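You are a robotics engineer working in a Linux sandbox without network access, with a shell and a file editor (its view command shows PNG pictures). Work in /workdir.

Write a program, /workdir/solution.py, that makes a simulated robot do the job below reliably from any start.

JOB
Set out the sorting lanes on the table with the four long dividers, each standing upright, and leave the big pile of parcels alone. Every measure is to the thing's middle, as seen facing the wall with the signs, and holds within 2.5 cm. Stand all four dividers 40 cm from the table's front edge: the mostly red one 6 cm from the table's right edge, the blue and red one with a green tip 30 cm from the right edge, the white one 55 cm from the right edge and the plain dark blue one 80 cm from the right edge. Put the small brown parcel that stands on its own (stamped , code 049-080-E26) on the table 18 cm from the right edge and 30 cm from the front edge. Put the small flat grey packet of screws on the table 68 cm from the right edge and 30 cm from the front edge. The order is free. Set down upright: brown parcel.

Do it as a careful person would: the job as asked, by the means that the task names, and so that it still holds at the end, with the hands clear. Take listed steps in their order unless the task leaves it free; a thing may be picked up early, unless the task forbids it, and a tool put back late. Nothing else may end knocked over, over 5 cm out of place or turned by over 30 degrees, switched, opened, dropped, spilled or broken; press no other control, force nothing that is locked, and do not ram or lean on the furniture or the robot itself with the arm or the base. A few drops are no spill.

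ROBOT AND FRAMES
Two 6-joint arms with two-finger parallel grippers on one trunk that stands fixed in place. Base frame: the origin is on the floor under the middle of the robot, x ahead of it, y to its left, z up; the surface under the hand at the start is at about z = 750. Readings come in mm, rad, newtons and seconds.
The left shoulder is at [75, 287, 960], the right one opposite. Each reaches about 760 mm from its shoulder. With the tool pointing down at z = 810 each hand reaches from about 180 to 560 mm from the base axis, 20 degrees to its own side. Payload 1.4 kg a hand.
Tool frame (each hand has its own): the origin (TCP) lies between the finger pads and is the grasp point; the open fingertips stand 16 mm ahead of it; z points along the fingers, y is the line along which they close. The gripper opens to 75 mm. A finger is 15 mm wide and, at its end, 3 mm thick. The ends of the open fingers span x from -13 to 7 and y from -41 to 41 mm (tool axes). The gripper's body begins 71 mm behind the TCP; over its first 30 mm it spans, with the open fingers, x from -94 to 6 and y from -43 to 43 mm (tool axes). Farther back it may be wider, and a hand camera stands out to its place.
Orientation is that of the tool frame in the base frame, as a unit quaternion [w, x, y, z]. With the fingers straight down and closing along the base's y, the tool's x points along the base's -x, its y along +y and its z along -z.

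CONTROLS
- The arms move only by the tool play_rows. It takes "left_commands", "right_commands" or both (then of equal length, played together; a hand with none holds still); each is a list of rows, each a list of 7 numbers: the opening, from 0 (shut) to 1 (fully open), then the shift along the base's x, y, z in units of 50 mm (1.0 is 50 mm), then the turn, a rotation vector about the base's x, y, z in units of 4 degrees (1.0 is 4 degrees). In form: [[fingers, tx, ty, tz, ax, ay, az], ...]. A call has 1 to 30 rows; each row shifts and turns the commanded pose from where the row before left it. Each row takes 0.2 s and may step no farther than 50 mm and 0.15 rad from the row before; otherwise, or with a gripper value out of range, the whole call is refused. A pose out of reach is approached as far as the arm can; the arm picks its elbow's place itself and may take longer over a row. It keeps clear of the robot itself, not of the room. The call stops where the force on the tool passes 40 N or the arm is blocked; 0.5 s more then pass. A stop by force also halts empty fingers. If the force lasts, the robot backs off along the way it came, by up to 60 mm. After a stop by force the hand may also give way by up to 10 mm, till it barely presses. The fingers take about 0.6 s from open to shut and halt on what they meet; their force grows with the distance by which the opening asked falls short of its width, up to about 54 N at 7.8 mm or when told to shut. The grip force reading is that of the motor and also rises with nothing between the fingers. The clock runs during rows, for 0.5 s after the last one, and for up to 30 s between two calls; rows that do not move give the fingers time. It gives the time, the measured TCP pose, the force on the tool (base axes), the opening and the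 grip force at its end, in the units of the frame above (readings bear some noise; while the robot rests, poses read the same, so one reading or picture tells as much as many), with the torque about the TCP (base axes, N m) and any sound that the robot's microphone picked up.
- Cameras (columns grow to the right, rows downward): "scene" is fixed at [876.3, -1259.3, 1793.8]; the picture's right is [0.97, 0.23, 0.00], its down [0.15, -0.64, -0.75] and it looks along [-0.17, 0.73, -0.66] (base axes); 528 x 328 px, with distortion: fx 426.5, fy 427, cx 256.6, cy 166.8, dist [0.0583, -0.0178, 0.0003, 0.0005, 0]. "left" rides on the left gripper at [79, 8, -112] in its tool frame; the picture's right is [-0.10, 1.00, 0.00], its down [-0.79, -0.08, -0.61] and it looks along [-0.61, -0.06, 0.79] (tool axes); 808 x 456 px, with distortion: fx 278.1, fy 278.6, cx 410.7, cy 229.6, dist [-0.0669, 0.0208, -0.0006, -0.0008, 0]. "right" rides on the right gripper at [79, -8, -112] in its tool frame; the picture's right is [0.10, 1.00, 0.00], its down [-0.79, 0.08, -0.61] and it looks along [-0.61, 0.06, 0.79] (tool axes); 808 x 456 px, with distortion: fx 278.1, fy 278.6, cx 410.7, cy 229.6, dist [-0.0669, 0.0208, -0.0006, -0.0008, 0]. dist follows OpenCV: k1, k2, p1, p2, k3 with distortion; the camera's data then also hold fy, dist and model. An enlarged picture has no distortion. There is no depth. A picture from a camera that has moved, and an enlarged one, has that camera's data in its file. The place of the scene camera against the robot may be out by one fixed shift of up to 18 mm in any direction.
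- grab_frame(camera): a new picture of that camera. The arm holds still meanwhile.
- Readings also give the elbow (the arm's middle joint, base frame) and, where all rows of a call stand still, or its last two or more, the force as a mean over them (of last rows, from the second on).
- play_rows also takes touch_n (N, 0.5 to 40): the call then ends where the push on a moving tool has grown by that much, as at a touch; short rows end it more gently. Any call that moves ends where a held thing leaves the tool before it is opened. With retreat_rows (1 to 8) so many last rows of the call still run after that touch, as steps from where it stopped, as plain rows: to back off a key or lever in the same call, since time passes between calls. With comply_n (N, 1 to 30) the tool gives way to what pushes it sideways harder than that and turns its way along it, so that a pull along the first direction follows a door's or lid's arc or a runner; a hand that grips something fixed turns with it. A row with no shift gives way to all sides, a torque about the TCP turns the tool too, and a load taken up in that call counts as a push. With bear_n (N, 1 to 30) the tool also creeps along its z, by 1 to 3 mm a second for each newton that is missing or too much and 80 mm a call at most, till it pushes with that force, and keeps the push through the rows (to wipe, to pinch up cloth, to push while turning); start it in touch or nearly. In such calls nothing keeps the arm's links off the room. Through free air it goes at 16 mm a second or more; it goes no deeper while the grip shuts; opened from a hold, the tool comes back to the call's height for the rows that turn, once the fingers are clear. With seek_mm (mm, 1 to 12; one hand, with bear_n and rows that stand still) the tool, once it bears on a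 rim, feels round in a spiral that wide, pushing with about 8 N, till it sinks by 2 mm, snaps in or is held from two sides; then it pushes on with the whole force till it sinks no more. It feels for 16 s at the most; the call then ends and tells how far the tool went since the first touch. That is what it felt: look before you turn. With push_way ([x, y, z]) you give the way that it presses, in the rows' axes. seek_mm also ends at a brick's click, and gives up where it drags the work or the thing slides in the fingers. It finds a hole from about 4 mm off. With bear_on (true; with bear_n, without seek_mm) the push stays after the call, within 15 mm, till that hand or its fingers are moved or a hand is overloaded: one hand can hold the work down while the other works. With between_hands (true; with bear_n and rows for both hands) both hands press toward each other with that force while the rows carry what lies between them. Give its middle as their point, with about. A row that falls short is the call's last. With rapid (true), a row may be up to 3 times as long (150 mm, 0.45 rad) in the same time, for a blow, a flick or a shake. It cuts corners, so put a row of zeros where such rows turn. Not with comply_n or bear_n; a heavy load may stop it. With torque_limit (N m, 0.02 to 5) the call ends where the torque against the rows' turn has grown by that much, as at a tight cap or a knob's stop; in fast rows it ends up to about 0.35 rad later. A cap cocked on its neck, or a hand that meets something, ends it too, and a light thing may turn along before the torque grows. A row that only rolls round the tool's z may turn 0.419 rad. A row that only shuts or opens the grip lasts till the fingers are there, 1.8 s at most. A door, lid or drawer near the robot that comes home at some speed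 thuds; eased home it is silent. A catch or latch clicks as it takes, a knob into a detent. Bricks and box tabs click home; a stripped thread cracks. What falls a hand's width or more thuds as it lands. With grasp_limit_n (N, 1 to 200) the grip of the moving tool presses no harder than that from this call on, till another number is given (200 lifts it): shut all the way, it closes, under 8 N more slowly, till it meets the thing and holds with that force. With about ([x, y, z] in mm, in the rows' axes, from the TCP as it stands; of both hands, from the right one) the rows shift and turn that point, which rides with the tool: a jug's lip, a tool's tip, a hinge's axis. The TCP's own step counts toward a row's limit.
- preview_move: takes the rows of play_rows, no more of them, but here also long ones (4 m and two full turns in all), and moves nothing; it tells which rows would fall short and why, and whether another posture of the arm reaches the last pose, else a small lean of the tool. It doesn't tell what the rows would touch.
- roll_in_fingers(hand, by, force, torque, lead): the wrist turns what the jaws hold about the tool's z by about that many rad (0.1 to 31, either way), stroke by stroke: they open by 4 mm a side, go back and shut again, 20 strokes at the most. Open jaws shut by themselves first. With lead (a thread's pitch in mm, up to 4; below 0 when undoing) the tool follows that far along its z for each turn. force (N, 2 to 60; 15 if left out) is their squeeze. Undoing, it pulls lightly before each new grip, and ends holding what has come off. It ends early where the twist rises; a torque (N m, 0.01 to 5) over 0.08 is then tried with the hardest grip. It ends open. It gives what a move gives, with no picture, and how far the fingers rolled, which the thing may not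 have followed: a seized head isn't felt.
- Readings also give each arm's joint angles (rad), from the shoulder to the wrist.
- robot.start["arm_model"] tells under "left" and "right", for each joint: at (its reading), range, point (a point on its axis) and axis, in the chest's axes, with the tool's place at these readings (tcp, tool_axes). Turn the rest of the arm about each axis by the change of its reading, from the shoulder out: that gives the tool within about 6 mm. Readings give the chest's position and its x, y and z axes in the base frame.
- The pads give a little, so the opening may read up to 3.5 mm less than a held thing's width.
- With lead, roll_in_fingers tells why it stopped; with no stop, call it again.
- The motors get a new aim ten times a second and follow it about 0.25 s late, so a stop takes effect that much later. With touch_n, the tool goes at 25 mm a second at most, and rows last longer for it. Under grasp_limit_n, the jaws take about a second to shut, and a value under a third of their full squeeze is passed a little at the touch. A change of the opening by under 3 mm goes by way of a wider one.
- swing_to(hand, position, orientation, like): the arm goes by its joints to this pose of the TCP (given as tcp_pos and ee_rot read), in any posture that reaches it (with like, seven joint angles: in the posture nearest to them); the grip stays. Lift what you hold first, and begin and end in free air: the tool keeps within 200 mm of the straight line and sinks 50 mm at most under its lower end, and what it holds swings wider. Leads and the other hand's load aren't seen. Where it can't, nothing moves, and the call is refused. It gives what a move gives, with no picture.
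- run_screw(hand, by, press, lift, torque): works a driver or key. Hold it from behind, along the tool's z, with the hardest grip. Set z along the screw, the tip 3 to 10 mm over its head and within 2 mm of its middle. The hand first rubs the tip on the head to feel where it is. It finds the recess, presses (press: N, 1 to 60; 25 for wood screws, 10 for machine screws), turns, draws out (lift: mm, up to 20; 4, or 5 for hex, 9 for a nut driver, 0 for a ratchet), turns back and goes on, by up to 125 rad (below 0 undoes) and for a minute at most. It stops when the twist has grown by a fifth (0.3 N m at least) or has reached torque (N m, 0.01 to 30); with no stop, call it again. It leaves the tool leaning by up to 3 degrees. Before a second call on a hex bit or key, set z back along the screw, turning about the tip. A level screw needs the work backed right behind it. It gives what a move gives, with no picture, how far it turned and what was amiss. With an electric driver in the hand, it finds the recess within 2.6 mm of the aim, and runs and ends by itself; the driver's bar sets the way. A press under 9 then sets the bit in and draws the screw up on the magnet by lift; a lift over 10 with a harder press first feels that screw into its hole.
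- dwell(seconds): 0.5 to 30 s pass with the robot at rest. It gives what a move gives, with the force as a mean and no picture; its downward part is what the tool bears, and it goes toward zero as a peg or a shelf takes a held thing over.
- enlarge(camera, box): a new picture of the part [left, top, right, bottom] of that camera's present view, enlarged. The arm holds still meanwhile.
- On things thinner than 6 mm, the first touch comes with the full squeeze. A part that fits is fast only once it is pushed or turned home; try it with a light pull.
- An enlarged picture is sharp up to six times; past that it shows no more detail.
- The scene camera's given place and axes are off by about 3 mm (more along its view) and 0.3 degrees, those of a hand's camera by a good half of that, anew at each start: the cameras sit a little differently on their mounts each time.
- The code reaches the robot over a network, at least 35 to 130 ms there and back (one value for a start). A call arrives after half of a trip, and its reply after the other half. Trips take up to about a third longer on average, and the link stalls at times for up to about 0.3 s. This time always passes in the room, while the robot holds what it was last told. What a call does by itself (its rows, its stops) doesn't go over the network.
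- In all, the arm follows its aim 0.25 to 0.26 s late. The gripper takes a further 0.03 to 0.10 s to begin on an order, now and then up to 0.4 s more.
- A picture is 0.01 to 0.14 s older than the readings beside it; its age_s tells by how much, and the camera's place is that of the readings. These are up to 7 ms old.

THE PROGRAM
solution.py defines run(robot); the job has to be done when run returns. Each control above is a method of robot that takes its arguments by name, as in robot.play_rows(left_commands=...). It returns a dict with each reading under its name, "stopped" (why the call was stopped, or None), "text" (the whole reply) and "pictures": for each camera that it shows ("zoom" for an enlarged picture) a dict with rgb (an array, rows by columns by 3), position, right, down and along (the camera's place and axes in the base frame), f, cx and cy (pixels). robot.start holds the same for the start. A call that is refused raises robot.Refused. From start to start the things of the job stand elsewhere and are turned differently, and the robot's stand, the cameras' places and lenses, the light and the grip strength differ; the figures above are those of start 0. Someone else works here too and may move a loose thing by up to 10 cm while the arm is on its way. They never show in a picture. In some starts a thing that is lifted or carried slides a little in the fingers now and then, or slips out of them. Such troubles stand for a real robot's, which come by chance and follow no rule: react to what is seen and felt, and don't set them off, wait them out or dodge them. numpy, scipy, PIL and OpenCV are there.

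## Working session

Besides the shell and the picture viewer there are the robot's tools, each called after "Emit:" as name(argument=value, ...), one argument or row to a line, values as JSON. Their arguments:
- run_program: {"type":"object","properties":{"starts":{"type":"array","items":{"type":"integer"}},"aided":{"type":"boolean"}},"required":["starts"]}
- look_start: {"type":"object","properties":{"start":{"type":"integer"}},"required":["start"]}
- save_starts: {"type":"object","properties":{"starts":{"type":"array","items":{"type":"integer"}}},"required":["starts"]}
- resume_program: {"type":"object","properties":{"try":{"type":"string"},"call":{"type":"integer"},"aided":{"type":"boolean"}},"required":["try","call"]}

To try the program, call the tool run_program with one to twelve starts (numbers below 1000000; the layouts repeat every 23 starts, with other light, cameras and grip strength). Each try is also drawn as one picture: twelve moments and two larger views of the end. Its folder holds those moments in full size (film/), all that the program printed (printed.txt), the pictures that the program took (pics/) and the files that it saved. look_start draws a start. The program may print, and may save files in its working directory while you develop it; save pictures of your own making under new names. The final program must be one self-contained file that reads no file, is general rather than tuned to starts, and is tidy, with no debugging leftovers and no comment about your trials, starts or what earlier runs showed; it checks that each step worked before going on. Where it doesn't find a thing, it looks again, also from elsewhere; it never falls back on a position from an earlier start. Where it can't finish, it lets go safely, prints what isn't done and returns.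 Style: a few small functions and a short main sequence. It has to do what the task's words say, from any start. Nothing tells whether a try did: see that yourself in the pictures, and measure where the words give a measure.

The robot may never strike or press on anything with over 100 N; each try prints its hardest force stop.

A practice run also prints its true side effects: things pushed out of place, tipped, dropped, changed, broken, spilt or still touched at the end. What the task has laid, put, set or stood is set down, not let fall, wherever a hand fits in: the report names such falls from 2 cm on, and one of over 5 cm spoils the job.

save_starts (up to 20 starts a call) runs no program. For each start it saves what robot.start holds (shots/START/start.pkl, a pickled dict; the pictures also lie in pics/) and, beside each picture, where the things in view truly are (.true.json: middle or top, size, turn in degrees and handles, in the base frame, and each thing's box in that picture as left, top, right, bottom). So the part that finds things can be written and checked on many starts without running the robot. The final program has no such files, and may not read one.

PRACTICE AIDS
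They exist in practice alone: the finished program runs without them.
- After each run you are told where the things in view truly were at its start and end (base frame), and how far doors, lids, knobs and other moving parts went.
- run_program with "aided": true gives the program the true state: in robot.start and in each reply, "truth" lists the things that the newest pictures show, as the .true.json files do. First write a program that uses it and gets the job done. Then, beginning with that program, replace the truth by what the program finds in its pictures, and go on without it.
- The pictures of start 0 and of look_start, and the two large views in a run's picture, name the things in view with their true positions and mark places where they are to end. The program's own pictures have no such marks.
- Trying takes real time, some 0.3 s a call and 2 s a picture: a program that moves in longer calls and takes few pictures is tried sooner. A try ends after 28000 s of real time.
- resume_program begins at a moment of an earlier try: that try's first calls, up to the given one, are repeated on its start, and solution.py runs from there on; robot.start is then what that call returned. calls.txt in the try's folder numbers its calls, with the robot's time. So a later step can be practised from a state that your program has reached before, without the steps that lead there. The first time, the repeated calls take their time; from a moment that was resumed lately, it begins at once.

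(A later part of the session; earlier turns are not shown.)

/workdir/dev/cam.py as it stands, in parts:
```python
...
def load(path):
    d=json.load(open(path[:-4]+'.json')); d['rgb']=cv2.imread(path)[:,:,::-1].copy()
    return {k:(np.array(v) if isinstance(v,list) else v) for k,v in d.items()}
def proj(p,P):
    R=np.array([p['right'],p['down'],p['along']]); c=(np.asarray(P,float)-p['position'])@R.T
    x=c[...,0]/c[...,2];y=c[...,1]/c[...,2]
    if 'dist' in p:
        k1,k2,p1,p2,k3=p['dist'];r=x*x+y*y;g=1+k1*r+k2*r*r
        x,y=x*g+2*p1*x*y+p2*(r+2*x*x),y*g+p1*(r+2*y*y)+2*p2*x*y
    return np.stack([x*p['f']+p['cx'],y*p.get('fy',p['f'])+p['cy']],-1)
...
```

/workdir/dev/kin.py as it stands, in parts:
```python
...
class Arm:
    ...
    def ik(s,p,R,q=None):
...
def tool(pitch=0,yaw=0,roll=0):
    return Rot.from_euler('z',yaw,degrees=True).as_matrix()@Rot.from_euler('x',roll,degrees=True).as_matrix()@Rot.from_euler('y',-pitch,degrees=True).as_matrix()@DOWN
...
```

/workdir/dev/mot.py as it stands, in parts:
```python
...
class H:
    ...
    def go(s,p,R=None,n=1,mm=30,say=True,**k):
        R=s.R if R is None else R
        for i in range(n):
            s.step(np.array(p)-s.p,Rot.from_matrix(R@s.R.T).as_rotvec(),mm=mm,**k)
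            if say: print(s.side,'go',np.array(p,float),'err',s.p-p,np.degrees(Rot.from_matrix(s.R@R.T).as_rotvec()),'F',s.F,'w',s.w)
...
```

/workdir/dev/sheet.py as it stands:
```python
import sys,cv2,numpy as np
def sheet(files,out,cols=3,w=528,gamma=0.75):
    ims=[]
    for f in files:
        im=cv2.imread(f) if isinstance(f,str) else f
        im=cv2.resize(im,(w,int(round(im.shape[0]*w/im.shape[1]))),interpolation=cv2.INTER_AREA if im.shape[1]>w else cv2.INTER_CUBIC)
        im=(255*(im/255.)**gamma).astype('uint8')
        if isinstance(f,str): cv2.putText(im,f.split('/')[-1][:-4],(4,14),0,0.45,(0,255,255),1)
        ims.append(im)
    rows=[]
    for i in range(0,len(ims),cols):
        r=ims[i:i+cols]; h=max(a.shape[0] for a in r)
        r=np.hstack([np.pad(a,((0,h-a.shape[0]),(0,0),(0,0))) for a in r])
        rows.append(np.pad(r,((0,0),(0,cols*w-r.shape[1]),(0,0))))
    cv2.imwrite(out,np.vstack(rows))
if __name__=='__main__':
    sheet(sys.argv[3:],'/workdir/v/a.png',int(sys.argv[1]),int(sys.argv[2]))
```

View /workdir/v/a.png

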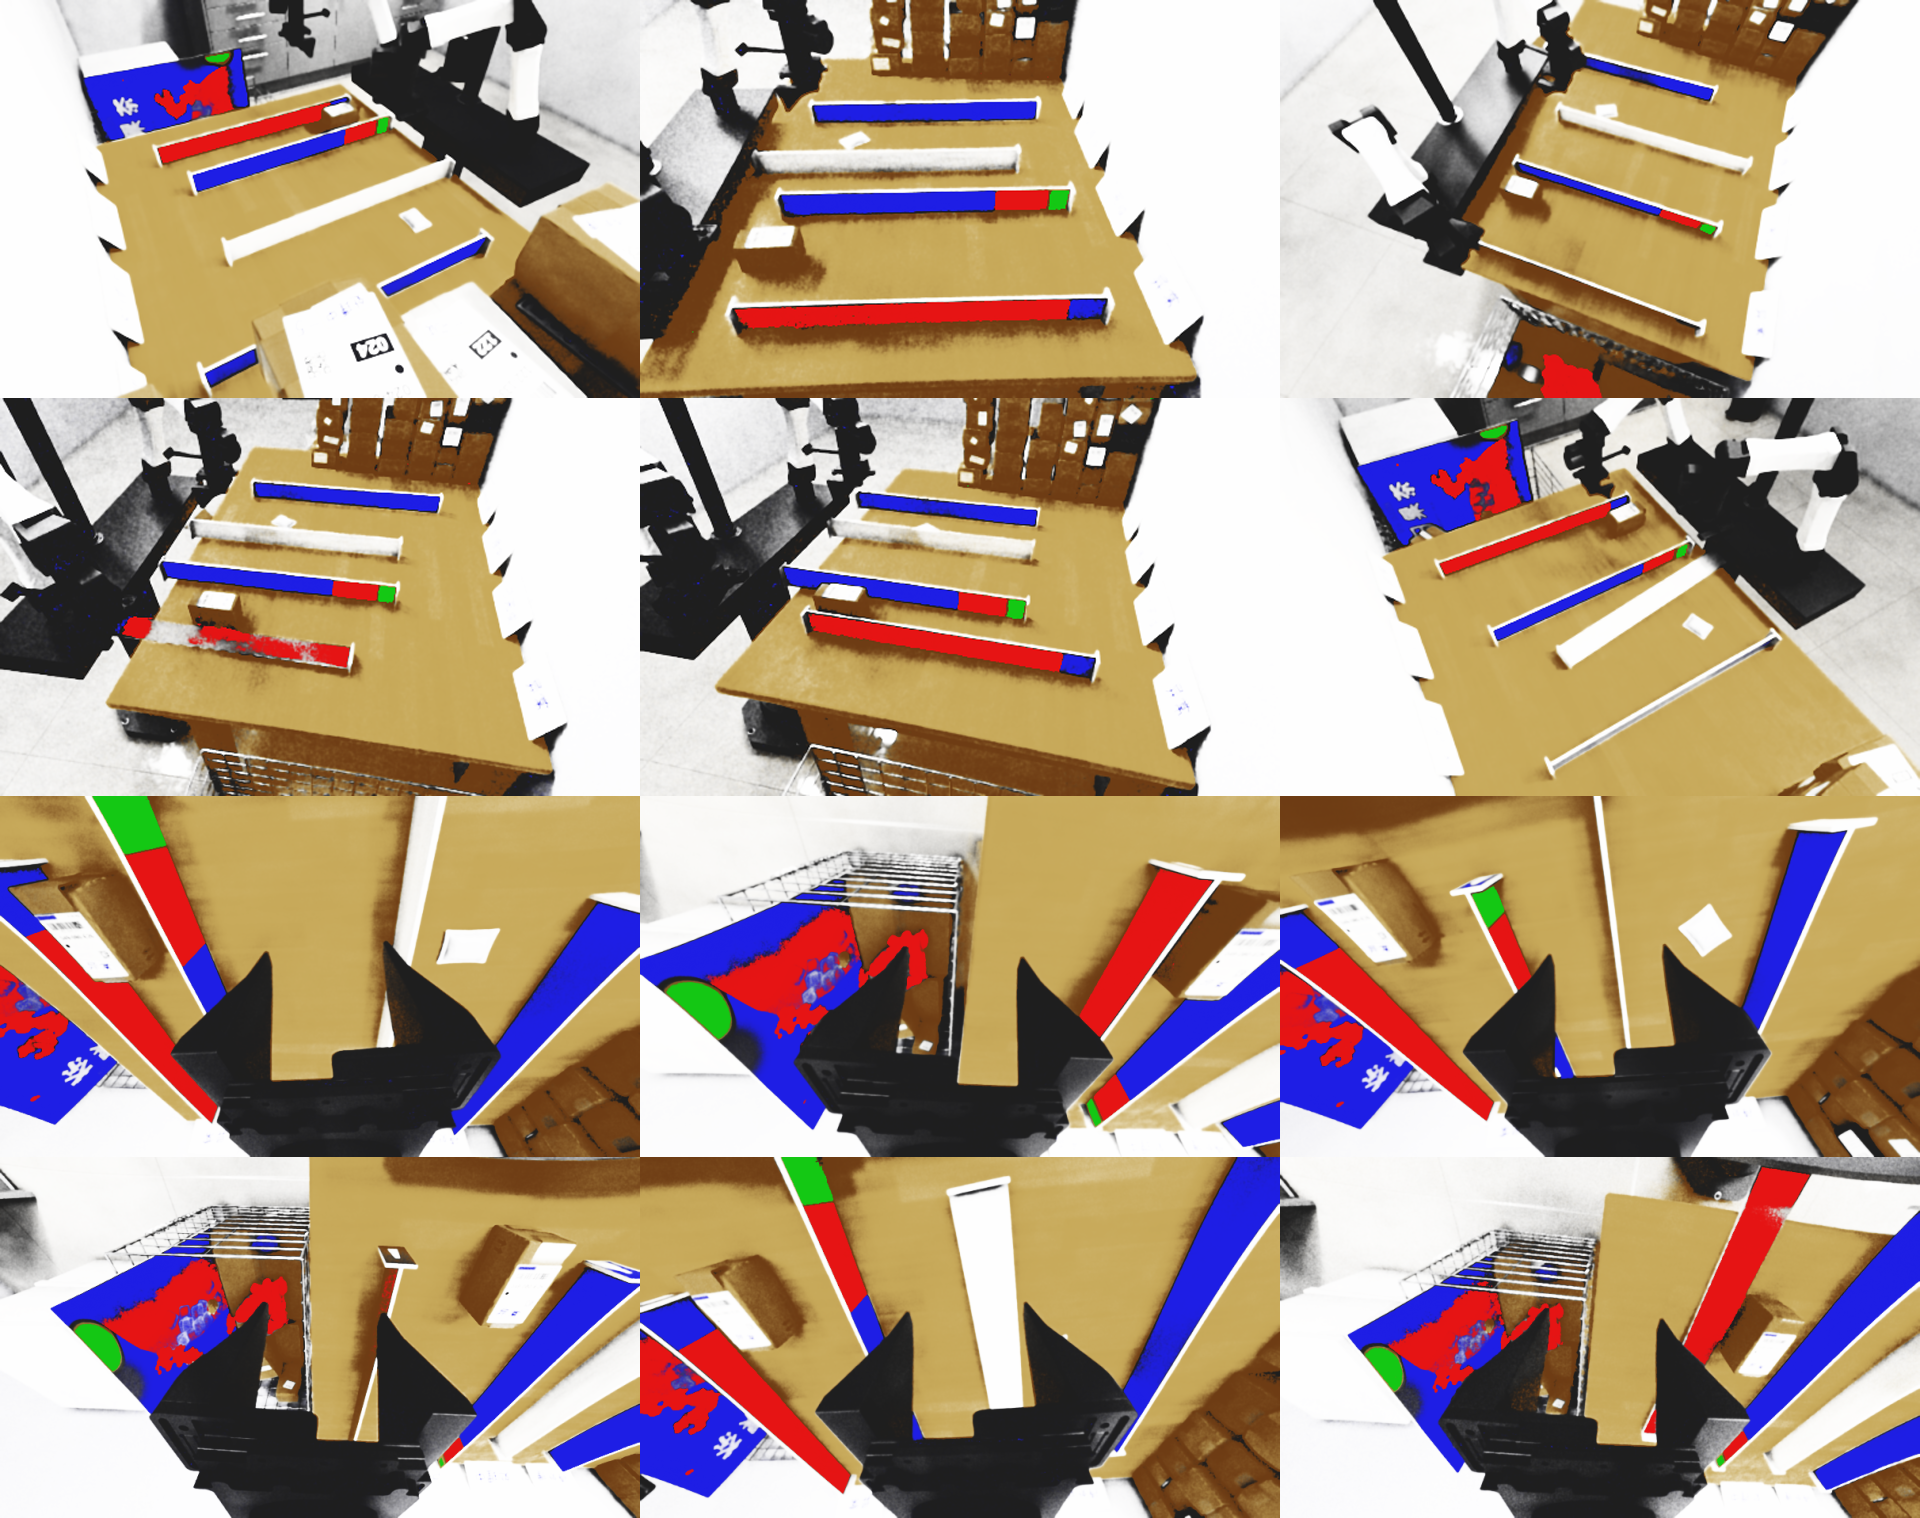

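```bash
cd /workdir; python3 - <<'EOF'
import sys; sys.path.insert(0,'dev')
from kin import *
np.set_printoptions(precision=2,suppress=True,linewidth=150)
st=pickle.load(open('shots/0/start.pkl','rb'))
a=Arm(st,'right'); print(a.rng.T)
for pitch in (-25,-15,-10,0,10,20):
    print(pitch,[ (x,max([z for z in range(800,1200,10) if a.ik(np.array([x,-290.,z]),tool(pitch))[1]<5e-3] or [0])) for x in (220,250,280,320,400,500)])
P=[]
for s in range(46):
    st=pickle.load(open(f'shots/{s}/start.pkl','rb')); P.append(np.r_[st['left_tcp_pos'],st['right_tcp_pos']])
print(np.min(P,0),np.max(P,0))
EOF
```

```text
[[-2.58 -1.54  0.03 -1.54  0.03 -2.06]
 [ 3.02  2.06  3.05  1.54  3.11  2.06]]
-25 [(220, 960), (250, 950), (280, 940), (320, 930), (400, 850), (500, 0)]
-15 [(220, 980), (250, 980), (280, 980), (320, 970), (400, 920), (500, 0)]
-10 [(220, 1000), (250, 1000), (280, 1000), (320, 990), (400, 950), (500, 810)]
0 [(220, 1020), (250, 1030), (280, 1030), (320, 1030), (400, 1000), (500, 920)]
10 [(220, 1050), (250, 1060), (280, 1070), (320, 1070), (400, 1050), (500, 990)]
20 [(220, 1080), (250, 1100), (280, 1110), (320, 1110), (400, 1100), (500, 1050)]
[ 252.6   66.8  922.5  238.1 -557.5  884.4] [ 387.7  249.6 1030.4  398.  -111.2 1028.3]
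```

```bash
cd /workdir; cat > solution.py <<'EOF'
import sys; sys.path.insert(0,'/workdir/dev')
from mot import *
from cam import proj
def run(robot):
    R=H(robot,'right');L=H(robot,'left'); out={}
    def pic(tag,cam,h=None):
        r=robot.grab_frame(camera=cam); p=r['pictures'][cam]
        out[tag]=dict(p,truth=r['truth'],tcp=None if h is None else (h.p,h.R,h.w)); return out[tag]
    def zoom(tag,cam,p,P,half):
        u,v=proj(p,P); Hh,W=p['rgb'].shape[:2]; hv=half*Hh/W
        u=np.clip(u,half,W-half);v=np.clip(v,hv,Hh-hv)
        out[tag]=robot.enlarge(camera=cam,box=[int(u-half),int(v-hv),int(u+half),int(v+hv)])['pictures']['zoom']
    R.go(R.p*[1,1,0]+[0,0,985],say=False); L.go(L.p*[1,1,0]+[0,0,1000],say=False)
    R.go([250,-300,985],tool(-10),n=2,say=False); L.go([270,250,1010],tool(5),n=2,say=False)
    s=pic('scene','scene'); pic('right','right',R); pic('left','left',L)
    T={t['name']:t for k in ('scene','right','left') for t in out[k]['truth']}
    top=T['sorting table']['top'] if 'sorting table' in T else None
    if top: zoom('corner','scene',{k:np.array(v) if isinstance(v,list) else v for k,v in s.items()},[top[0]-500,top[1]-480,750],60)
    c=np.array(T['parcel']['centre'])
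    R.go([c[0],c[1],920],tool(0),n=2,say=False); pic('parcel1','right',R)
    R.go([c[0],c[1],865],tool(0),n=2,say=False); pic('parcel2','right',R)
    t=T['screw packet']; c=np.array(t['centre']); yaw=(t['yaw']+90)%180-90
    L.go([c[0],c[1],920],tool(0,yaw),n=2,say=False); pic('packet1','left',L)
    if not any(t.get('tilt',0) and t['centre'][1]>0 for t in s['truth']):
        L.go([c[0],c[1],850],tool(0,yaw),n=2,say=False); pic('packet2','left',L); L.go([c[0],c[1],920],say=False)
    c=np.array(T['green-tipped divider']['centre'])
    R.go(R.p+[0,0,60],say=False); L.go([270,250,1010],tool(5),n=2,say=False)
    R.go([500,c[1],920],tool(20),say=False);R.go([500,c[1],865],tool(20),n=2,say=False); pic('cage','right',R); pic('scene2','scene')
    pickle.dump(out,open('data.pkl','wb'))
EOF
```

```text
(no output)
```

Emit:
run_program(
  starts=[0,1,2,3,4,5,6,7,8,9,10,11],
  aided=true,
)

```text
start 0: the program ran to its end; ended at 24 s after 31 calls; force stops 0; side effects: none; picture: runs/020_start0/film.png
truly, at the start (base frame, mm): divider middle [685.0, -332.0, 786.0], turned -90.0 degrees; sorting table top [795.0, -50.0, 750.0], turned -90.0 degrees; parcel middle [350.0, -260.0, 790.0], turned 0.0 degrees; green-tipped divider middle [632.0, -135.0, 786.0], turned -90.0 degrees; divider middle [633.0, 59.0, 786.0], turned -90.0 degrees; screw packet middle [311.0, 254.0, 758.0], turned -10.0 degrees; divider middle [658.0, 401.0, 786.0], turned -90.0 degrees
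truly, at the end (base frame, mm): divider middle [685.0, -332.0, 786.0], turned -90.0 degrees; sorting table top [795.0, -50.0, 750.0], turned -90.0 degrees; parcel middle [350.0, -260.0, 790.0], turned 0.0 degrees; green-tipped divider middle [632.0, -135.0, 786.0], turned -90.0 degrees; divider middle [633.0, 59.0, 786.0], turned -90.0 degrees; screw packet middle [311.0, 254.0, 758.0], turned -10.0 degrees; divider middle [658.0, 401.0, 786.0], turned -90.0 degrees

start 1: the program ran to its end; ended at 31 s after 31 calls; force stops 0; side effects: none; picture: runs/020_start1/film.png
truly, at the start (base frame, mm): divider middle [633.0, -294.0, 786.0], turned -90.0 degrees; sorting table top [795.0, 0.0, 750.0], turned -90.0 degrees; parcel middle [350.0, -210.0, 790.0], turned 0.0 degrees; green-tipped divider middle [571.0, -106.0, 786.0], turned -90.0 degrees; divider middle [566.0, 197.0, 786.0], turned -90.0 degrees; screw packet middle [415.0, 309.0, 758.0], turned 90.0 degrees; divider middle [705.0, 475.0, 786.0], turned -90.0 degrees
truly, at the end (base frame, mm): divider middle [633.0, -294.0, 786.0], turned -90.0 degrees; sorting table top [795.0, 0.0, 750.0], turned -90.0 degrees; parcel middle [350.0, -210.0, 790.0], turned 0.0 degrees; green-tipped divider middle [571.0, -106.0, 786.0], turned -90.0 degrees; divider middle [566.0, 197.0, 786.0], turned -90.0 degrees; screw packet middle [415.0, 309.0, 758.0], turned 90.0 degrees; divider middle [705.0, 475.0, 786.0], turned -90.0 degrees

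start 2: the program ran to its end; ended at 28 s after 31 calls; force stops 0; side effects: none; picture: runs/020_start2/film.png
truly, at the start (base frame, mm): divider middle [625.0, -279.0, 786.0], turned -90.0 degrees; sorting table top [745.0, 0.0, 750.0], turned -90.0 degrees; parcel middle [300.0, -210.0, 790.0], turned 0.0 degrees; green-tipped divider middle [534.0, -4.0, 786.0], turned -90.0 degrees; divider middle [537.0, 72.0, 786.0], turned -90.0 degrees; screw packet middle [385.0, 236.0, 758.0], turned 82.0 degrees; divider middle [566.0, 392.0, 786.0], turned -90.0 degrees
truly, at the end (base frame, mm): divider middle [625.0, -279.0, 786.0], turned -90.0 degrees; sorting table top [745.0, 0.0, 750.0], turned -90.0 degrees; parcel middle [300.0, -210.0, 790.0], turned 0.0 degrees; green-tipped divider middle [534.0, -4.0, 786.0], turned -90.0 degrees; divider middle [537.0, 72.0, 786.0], turned -90.0 degrees; screw packet middle [385.0, 236.0, 758.0], turned 82.0 degrees; divider middle [566.0, 392.0, 786.0], turned -90.0 degrees

start 3: the program ran to its end; ended at 28 s after 31 calls; force stops 0; side effects: none; picture: runs/020_start3/film.png
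truly, at the start (base frame, mm): divider middle [565.0, -365.0, 786.0], turned -90.0 degrees; sorting table top [845.0, -50.0, 750.0], turned -90.0 degrees; parcel middle [400.0, -260.0, 790.0], turned 0.0 degrees; green-tipped divider middle [558.0, -73.0, 786.0], turned -90.0 degrees; divider middle [748.0, 130.0, 786.0], turned -90.0 degrees; screw packet middle [346.0, 273.0, 758.0], turned -74.0 degrees; divider middle [615.0, 362.0, 786.0], turned -90.0 degrees
truly, at the end (base frame, mm): divider middle [565.0, -365.0, 786.0], turned -90.0 degrees; sorting table top [845.0, -50.0, 750.0], turned -90.0 degrees; parcel middle [400.0, -260.0, 790.0], turned 0.0 degrees; green-tipped divider middle [558.0, -73.0, 786.0], turned -90.0 degrees; divider middle [748.0, 130.0, 786.0], turned -90.0 degrees; screw packet middle [346.0, 273.0, 758.0], turned -74.0 degrees; divider middle [615.0, 362.0, 786.0], turned -90.0 degrees

start 4: the program ran to its end; ended at 28 s after 27 calls; force stops 1, the hardest at 40 N; side effects: divider is still touched; divider does not stay where it was left; picture: runs/020_start4/film.png
truly, at the start (base frame, mm): divider middle [686.0, -418.0, 786.0], turned -90.0 degrees; sorting table top [795.0, -50.0, 750.0], turned -90.0 degrees; parcel middle [350.0, -260.0, 790.0], turned 0.0 degrees; green-tipped divider middle [628.0, -70.0, 786.0], turned -90.0 degrees; divider middle [652.0, 84.0, 786.0], turned -90.0 degrees; screw packet middle [432.0, 194.0, 758.0], turned 75.0 degrees; divider middle [291.0, 164.0, 801.0], turned -90.0 degrees
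truly, at the end (base frame, mm): divider middle [686.0, -418.0, 786.0], turned -90.0 degrees; sorting table top [795.0, -50.0, 750.0], turned -90.0 degrees; parcel middle [350.0, -260.0, 790.0], turned 0.0 degrees; green-tipped divider middle [628.0, -70.0, 786.0], turned -90.0 degrees; divider middle [652.0, 84.0, 786.0], turned -90.0 degrees; screw packet middle [432.0, 194.0, 758.0], turned 75.0 degrees; divider middle [289.0, 165.0, 807.0], turned -90.0 degrees
   STOP stopped in row 1 (right hand): the force on the tool passed its limit at 40 N (the readings are from after the stop); the commanded pose is now the measured one

start 5: the program ran to its end; ended at 27 s after 31 calls; force stops 0; side effects: none; picture: runs/020_start5/film.png
truly, at the start (base frame, mm): divider middle [685.0, -302.0, 786.0], turned -90.0 degrees; parcel middle [400.0, -160.0, 790.0], turned 0.0 degrees; green-tipped divider middle [659.0, -5.0, 786.0], turned -90.0 degrees; divider middle [614.0, 253.0, 786.0], turned -90.0 degrees; screw packet middle [398.0, 381.0, 758.0], turned 54.0 degrees; divider middle [533.0, 529.0, 786.0], turned -90.0 degrees
truly, at the end (base frame, mm): divider middle [685.0, -302.0, 786.0], turned -90.0 degrees; sorting table top [845.0, 50.0, 750.0], turned -90.0 degrees; parcel middle [400.0, -160.0, 790.0], turned 0.0 degrees; green-tipped divider middle [659.0, -5.0, 786.0], turned -90.0 degrees; divider middle [614.0, 253.0, 786.0], turned -90.0 degrees; screw packet middle [398.0, 381.0, 758.0], turned 54.0 degrees; divider middle [533.0, 529.0, 786.0], turned -90.0 degrees

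start 6: the program ran to its end; ended at 27 s after 31 calls; force stops 0; side effects: none; picture: runs/020_start6/film.png
truly, at the start (base frame, mm): divider middle [642.0, -386.0, 786.0], turned -90.0 degrees; sorting table top [745.0, 0.0, 750.0], turned -90.0 degrees; parcel middle [300.0, -210.0, 790.0], turned 0.0 degrees; green-tipped divider middle [646.0, -50.0, 786.0], turned -90.0 degrees; divider middle [537.0, 126.0, 786.0], turned -90.0 degrees; screw packet middle [419.0, 282.0, 758.0], turned 37.0 degrees; divider middle [639.0, 399.0, 786.0], turned -90.0 degrees
truly, at the end (base frame, mm): divider middle [642.0, -386.0, 786.0], turned -90.0 degrees; sorting table top [745.0, 0.0, 750.0], turned -90.0 degrees; parcel middle [296.0, -304.0, 790.0], turned -4.0 degrees; green-tipped divider middle [646.0, -50.0, 786.0], turned -90.0 degrees; divider middle [537.0, 126.0, 786.0], turned -90.0 degrees; screw packet middle [419.0, 282.0, 758.0], turned 37.0 degrees; divider middle [639.0, 399.0, 786.0], turned -90.0 degrees

start 7: the program ran to its end; ended at 29 s after 31 calls; force stops 0; side effects: none; picture: runs/020_start7/film.png
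truly, at the start (base frame, mm): divider middle [684.0, -315.0, 786.0], turned -90.0 degrees; sorting table top [845.0, 50.0, 750.0], turned -90.0 degrees; parcel middle [400.0, -160.0, 790.0], turned 0.0 degrees; green-tipped divider middle [656.0, -59.0, 786.0], turned -90.0 degrees; divider middle [714.0, 115.0, 786.0], turned -90.0 degrees; screw packet middle [364.0, 285.0, 758.0], turned -122.0 degrees; divider middle [685.0, 401.0, 786.0], turned -90.0 degrees
truly, at the end (base frame, mm): divider middle [684.0, -315.0, 786.0], turned -90.0 degrees; sorting table top [845.0, 50.0, 750.0], turned -90.0 degrees; parcel middle [486.0, -137.0, 790.0], turned 0.0 degrees; green-tipped divider middle [656.0, -59.0, 786.0], turned -90.0 degrees; divider middle [714.0, 115.0, 786.0], turned -90.0 degrees; screw packet middle [364.0, 285.0, 758.0], turned -122.0 degrees; divider middle [685.0, 401.0, 786.0], turned -90.0 degrees

start 8: the program ran to its end; ended at 28 s after 31 calls; force stops 0; side effects: none; picture: runs/020_start8/film.png
truly, at the start (base frame, mm): divider middle [607.0, -332.0, 786.0], turned -90.0 degrees; sorting table top [795.0, 50.0, 750.0], turned -90.0 degrees; parcel middle [350.0, -160.0, 790.0], turned 0.0 degrees; green-tipped divider middle [674.0, -58.0, 786.0], turned -90.0 degrees; divider middle [659.0, 169.0, 786.0], turned -90.0 degrees; screw packet middle [383.0, 305.0, 758.0], turned -122.0 degrees; divider middle [631.0, 525.0, 786.0], turned -90.0 degrees
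truly, at the end (base frame, mm): divider middle [607.0, -332.0, 786.0], turned -90.0 degrees; sorting table top [795.0, 50.0, 750.0], turned -90.0 degrees; parcel middle [350.0, -160.0, 790.0], turned 0.0 degrees; green-tipped divider middle [674.0, -58.0, 786.0], turned -90.0 degrees; divider middle [659.0, 169.0, 786.0], turned -90.0 degrees; screw packet middle [383.0, 305.0, 758.0], turned -122.0 degrees; divider middle [631.0, 525.0, 786.0], turned -90.0 degrees

start 9: the program ran to its end; ended at 25 s after 31 calls; force stops 0; side effects: none; picture: runs/020_start9/film.png
truly, at the start (base frame, mm): divider middle [715.0, -259.0, 786.0], turned -90.0 degrees; sorting table top [845.0, 50.0, 750.0], turned -90.0 degrees; parcel middle [400.0, -160.0, 790.0], turned 0.0 degrees; green-tipped divider middle [649.0, -80.0, 786.0], turned -90.0 degrees; divider middle [569.0, 114.0, 786.0], turned -90.0 degrees; screw packet middle [343.0, 306.0, 758.0], turned 154.0 degrees; divider middle [514.0, 454.0, 786.0], turned -90.0 degrees
truly, at the end (base frame, mm): divider middle [715.0, -259.0, 786.0], turned -90.0 degrees; sorting table top [845.0, 50.0, 750.0], turned -90.0 degrees; parcel middle [400.0, -160.0, 790.0], turned 0.0 degrees; green-tipped divider middle [649.0, -80.0, 786.0], turned -90.0 degrees; divider middle [569.0, 114.0, 786.0], turned -90.0 degrees; screw packet middle [343.0, 306.0, 758.0], turned 154.0 degrees; divider middle [514.0, 454.0, 786.0], turned -90.0 degrees

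start 10: the program ran to its end; ended at 27 s after 31 calls; force stops 0; side effects: none; picture: runs/020_start10/film.png
truly, at the start (base frame, mm): divider middle [546.0, -288.0, 786.0], turned -90.0 degrees; sorting table top [795.0, 50.0, 750.0], turned -90.0 degrees; parcel middle [350.0, -160.0, 790.0], turned 0.0 degrees; green-tipped divider middle [636.0, -50.0, 786.0], turned -90.0 degrees; divider middle [593.0, 217.0, 786.0], turned -90.0 degrees; screw packet middle [339.0, 397.0, 758.0], turned -51.0 degrees; divider middle [460.0, 485.0, 786.0], turned -90.0 degrees
truly, at the end (base frame, mm): divider middle [546.0, -288.0, 786.0], turned -90.0 degrees; sorting table top [795.0, 50.0, 750.0], turned -90.0 degrees; parcel middle [350.0, -160.0, 790.0], turned 0.0 degrees; green-tipped divider middle [636.0, -50.0, 786.0], turned -90.0 degrees; divider middle [593.0, 217.0, 786.0], turned -90.0 degrees; screw packet middle [339.0, 397.0, 758.0], turned -51.0 degrees; divider middle [460.0, 485.0, 786.0], turned -90.0 degrees

start 11: the program ran to its end; ended at 27 s after 31 calls; force stops 0; side effects: none; picture: runs/020_start11/film.png
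truly, at the start (base frame, mm): divider middle [613.0, -383.0, 786.0], turned -90.0 degrees; sorting table top [745.0, 50.0, 750.0], turned -90.0 degrees; parcel middle [300.0, -160.0, 790.0], turned 0.0 degrees; green-tipped divider middle [601.0, -65.0, 786.0], turned -90.0 degrees; divider middle [650.0, 213.0, 786.0], turned -90.0 degrees; screw packet middle [451.0, 308.0, 758.0], turned 26.0 degrees; divider middle [471.0, 508.0, 786.0], turned -90.0 degrees
truly, at the end (base frame, mm): divider middle [613.0, -383.0, 786.0], turned -90.0 degrees; sorting table top [745.0, 50.0, 750.0], turned -90.0 degrees; parcel middle [300.0, -160.0, 790.0], turned 0.0 degrees; green-tipped divider middle [601.0, -65.0, 786.0], turned -90.0 degrees; divider middle [650.0, 213.0, 786.0], turned -90.0 degrees; screw packet middle [451.0, 308.0, 758.0], turned 26.0 degrees; divider middle [471.0, 508.0, 786.0], turned -90.0 degrees
```

```bash
cd /workdir; ls runs/020_start0/pics/*.png | tr '\n' ' '; python3 dev/sheet.py 3 660 $(ls runs/020_start0/pics/*.png | grep -v 000_ | head -10) $(ls runs/020_start7/pics/*right.png | grep -v 000_ | sed -n 2,3p)
```

```text
runs/020_start0/pics/000_left.png runs/020_start0/pics/000_right.png runs/020_start0/pics/000_scene.png runs/020_start0/pics/008_scene.png runs/020_start0/pics/009_right.png runs/020_start0/pics/010_left.png runs/020_start0/pics/011_zoom.png runs/020_start0/pics/014_right.png runs/020_start0/pics/017_right.png runs/020_start0/pics/021_left.png runs/020_start0/pics/024_left.png runs/020_start0/pics/034_right.png runs/020_start0/pics/035_scene.png 
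```

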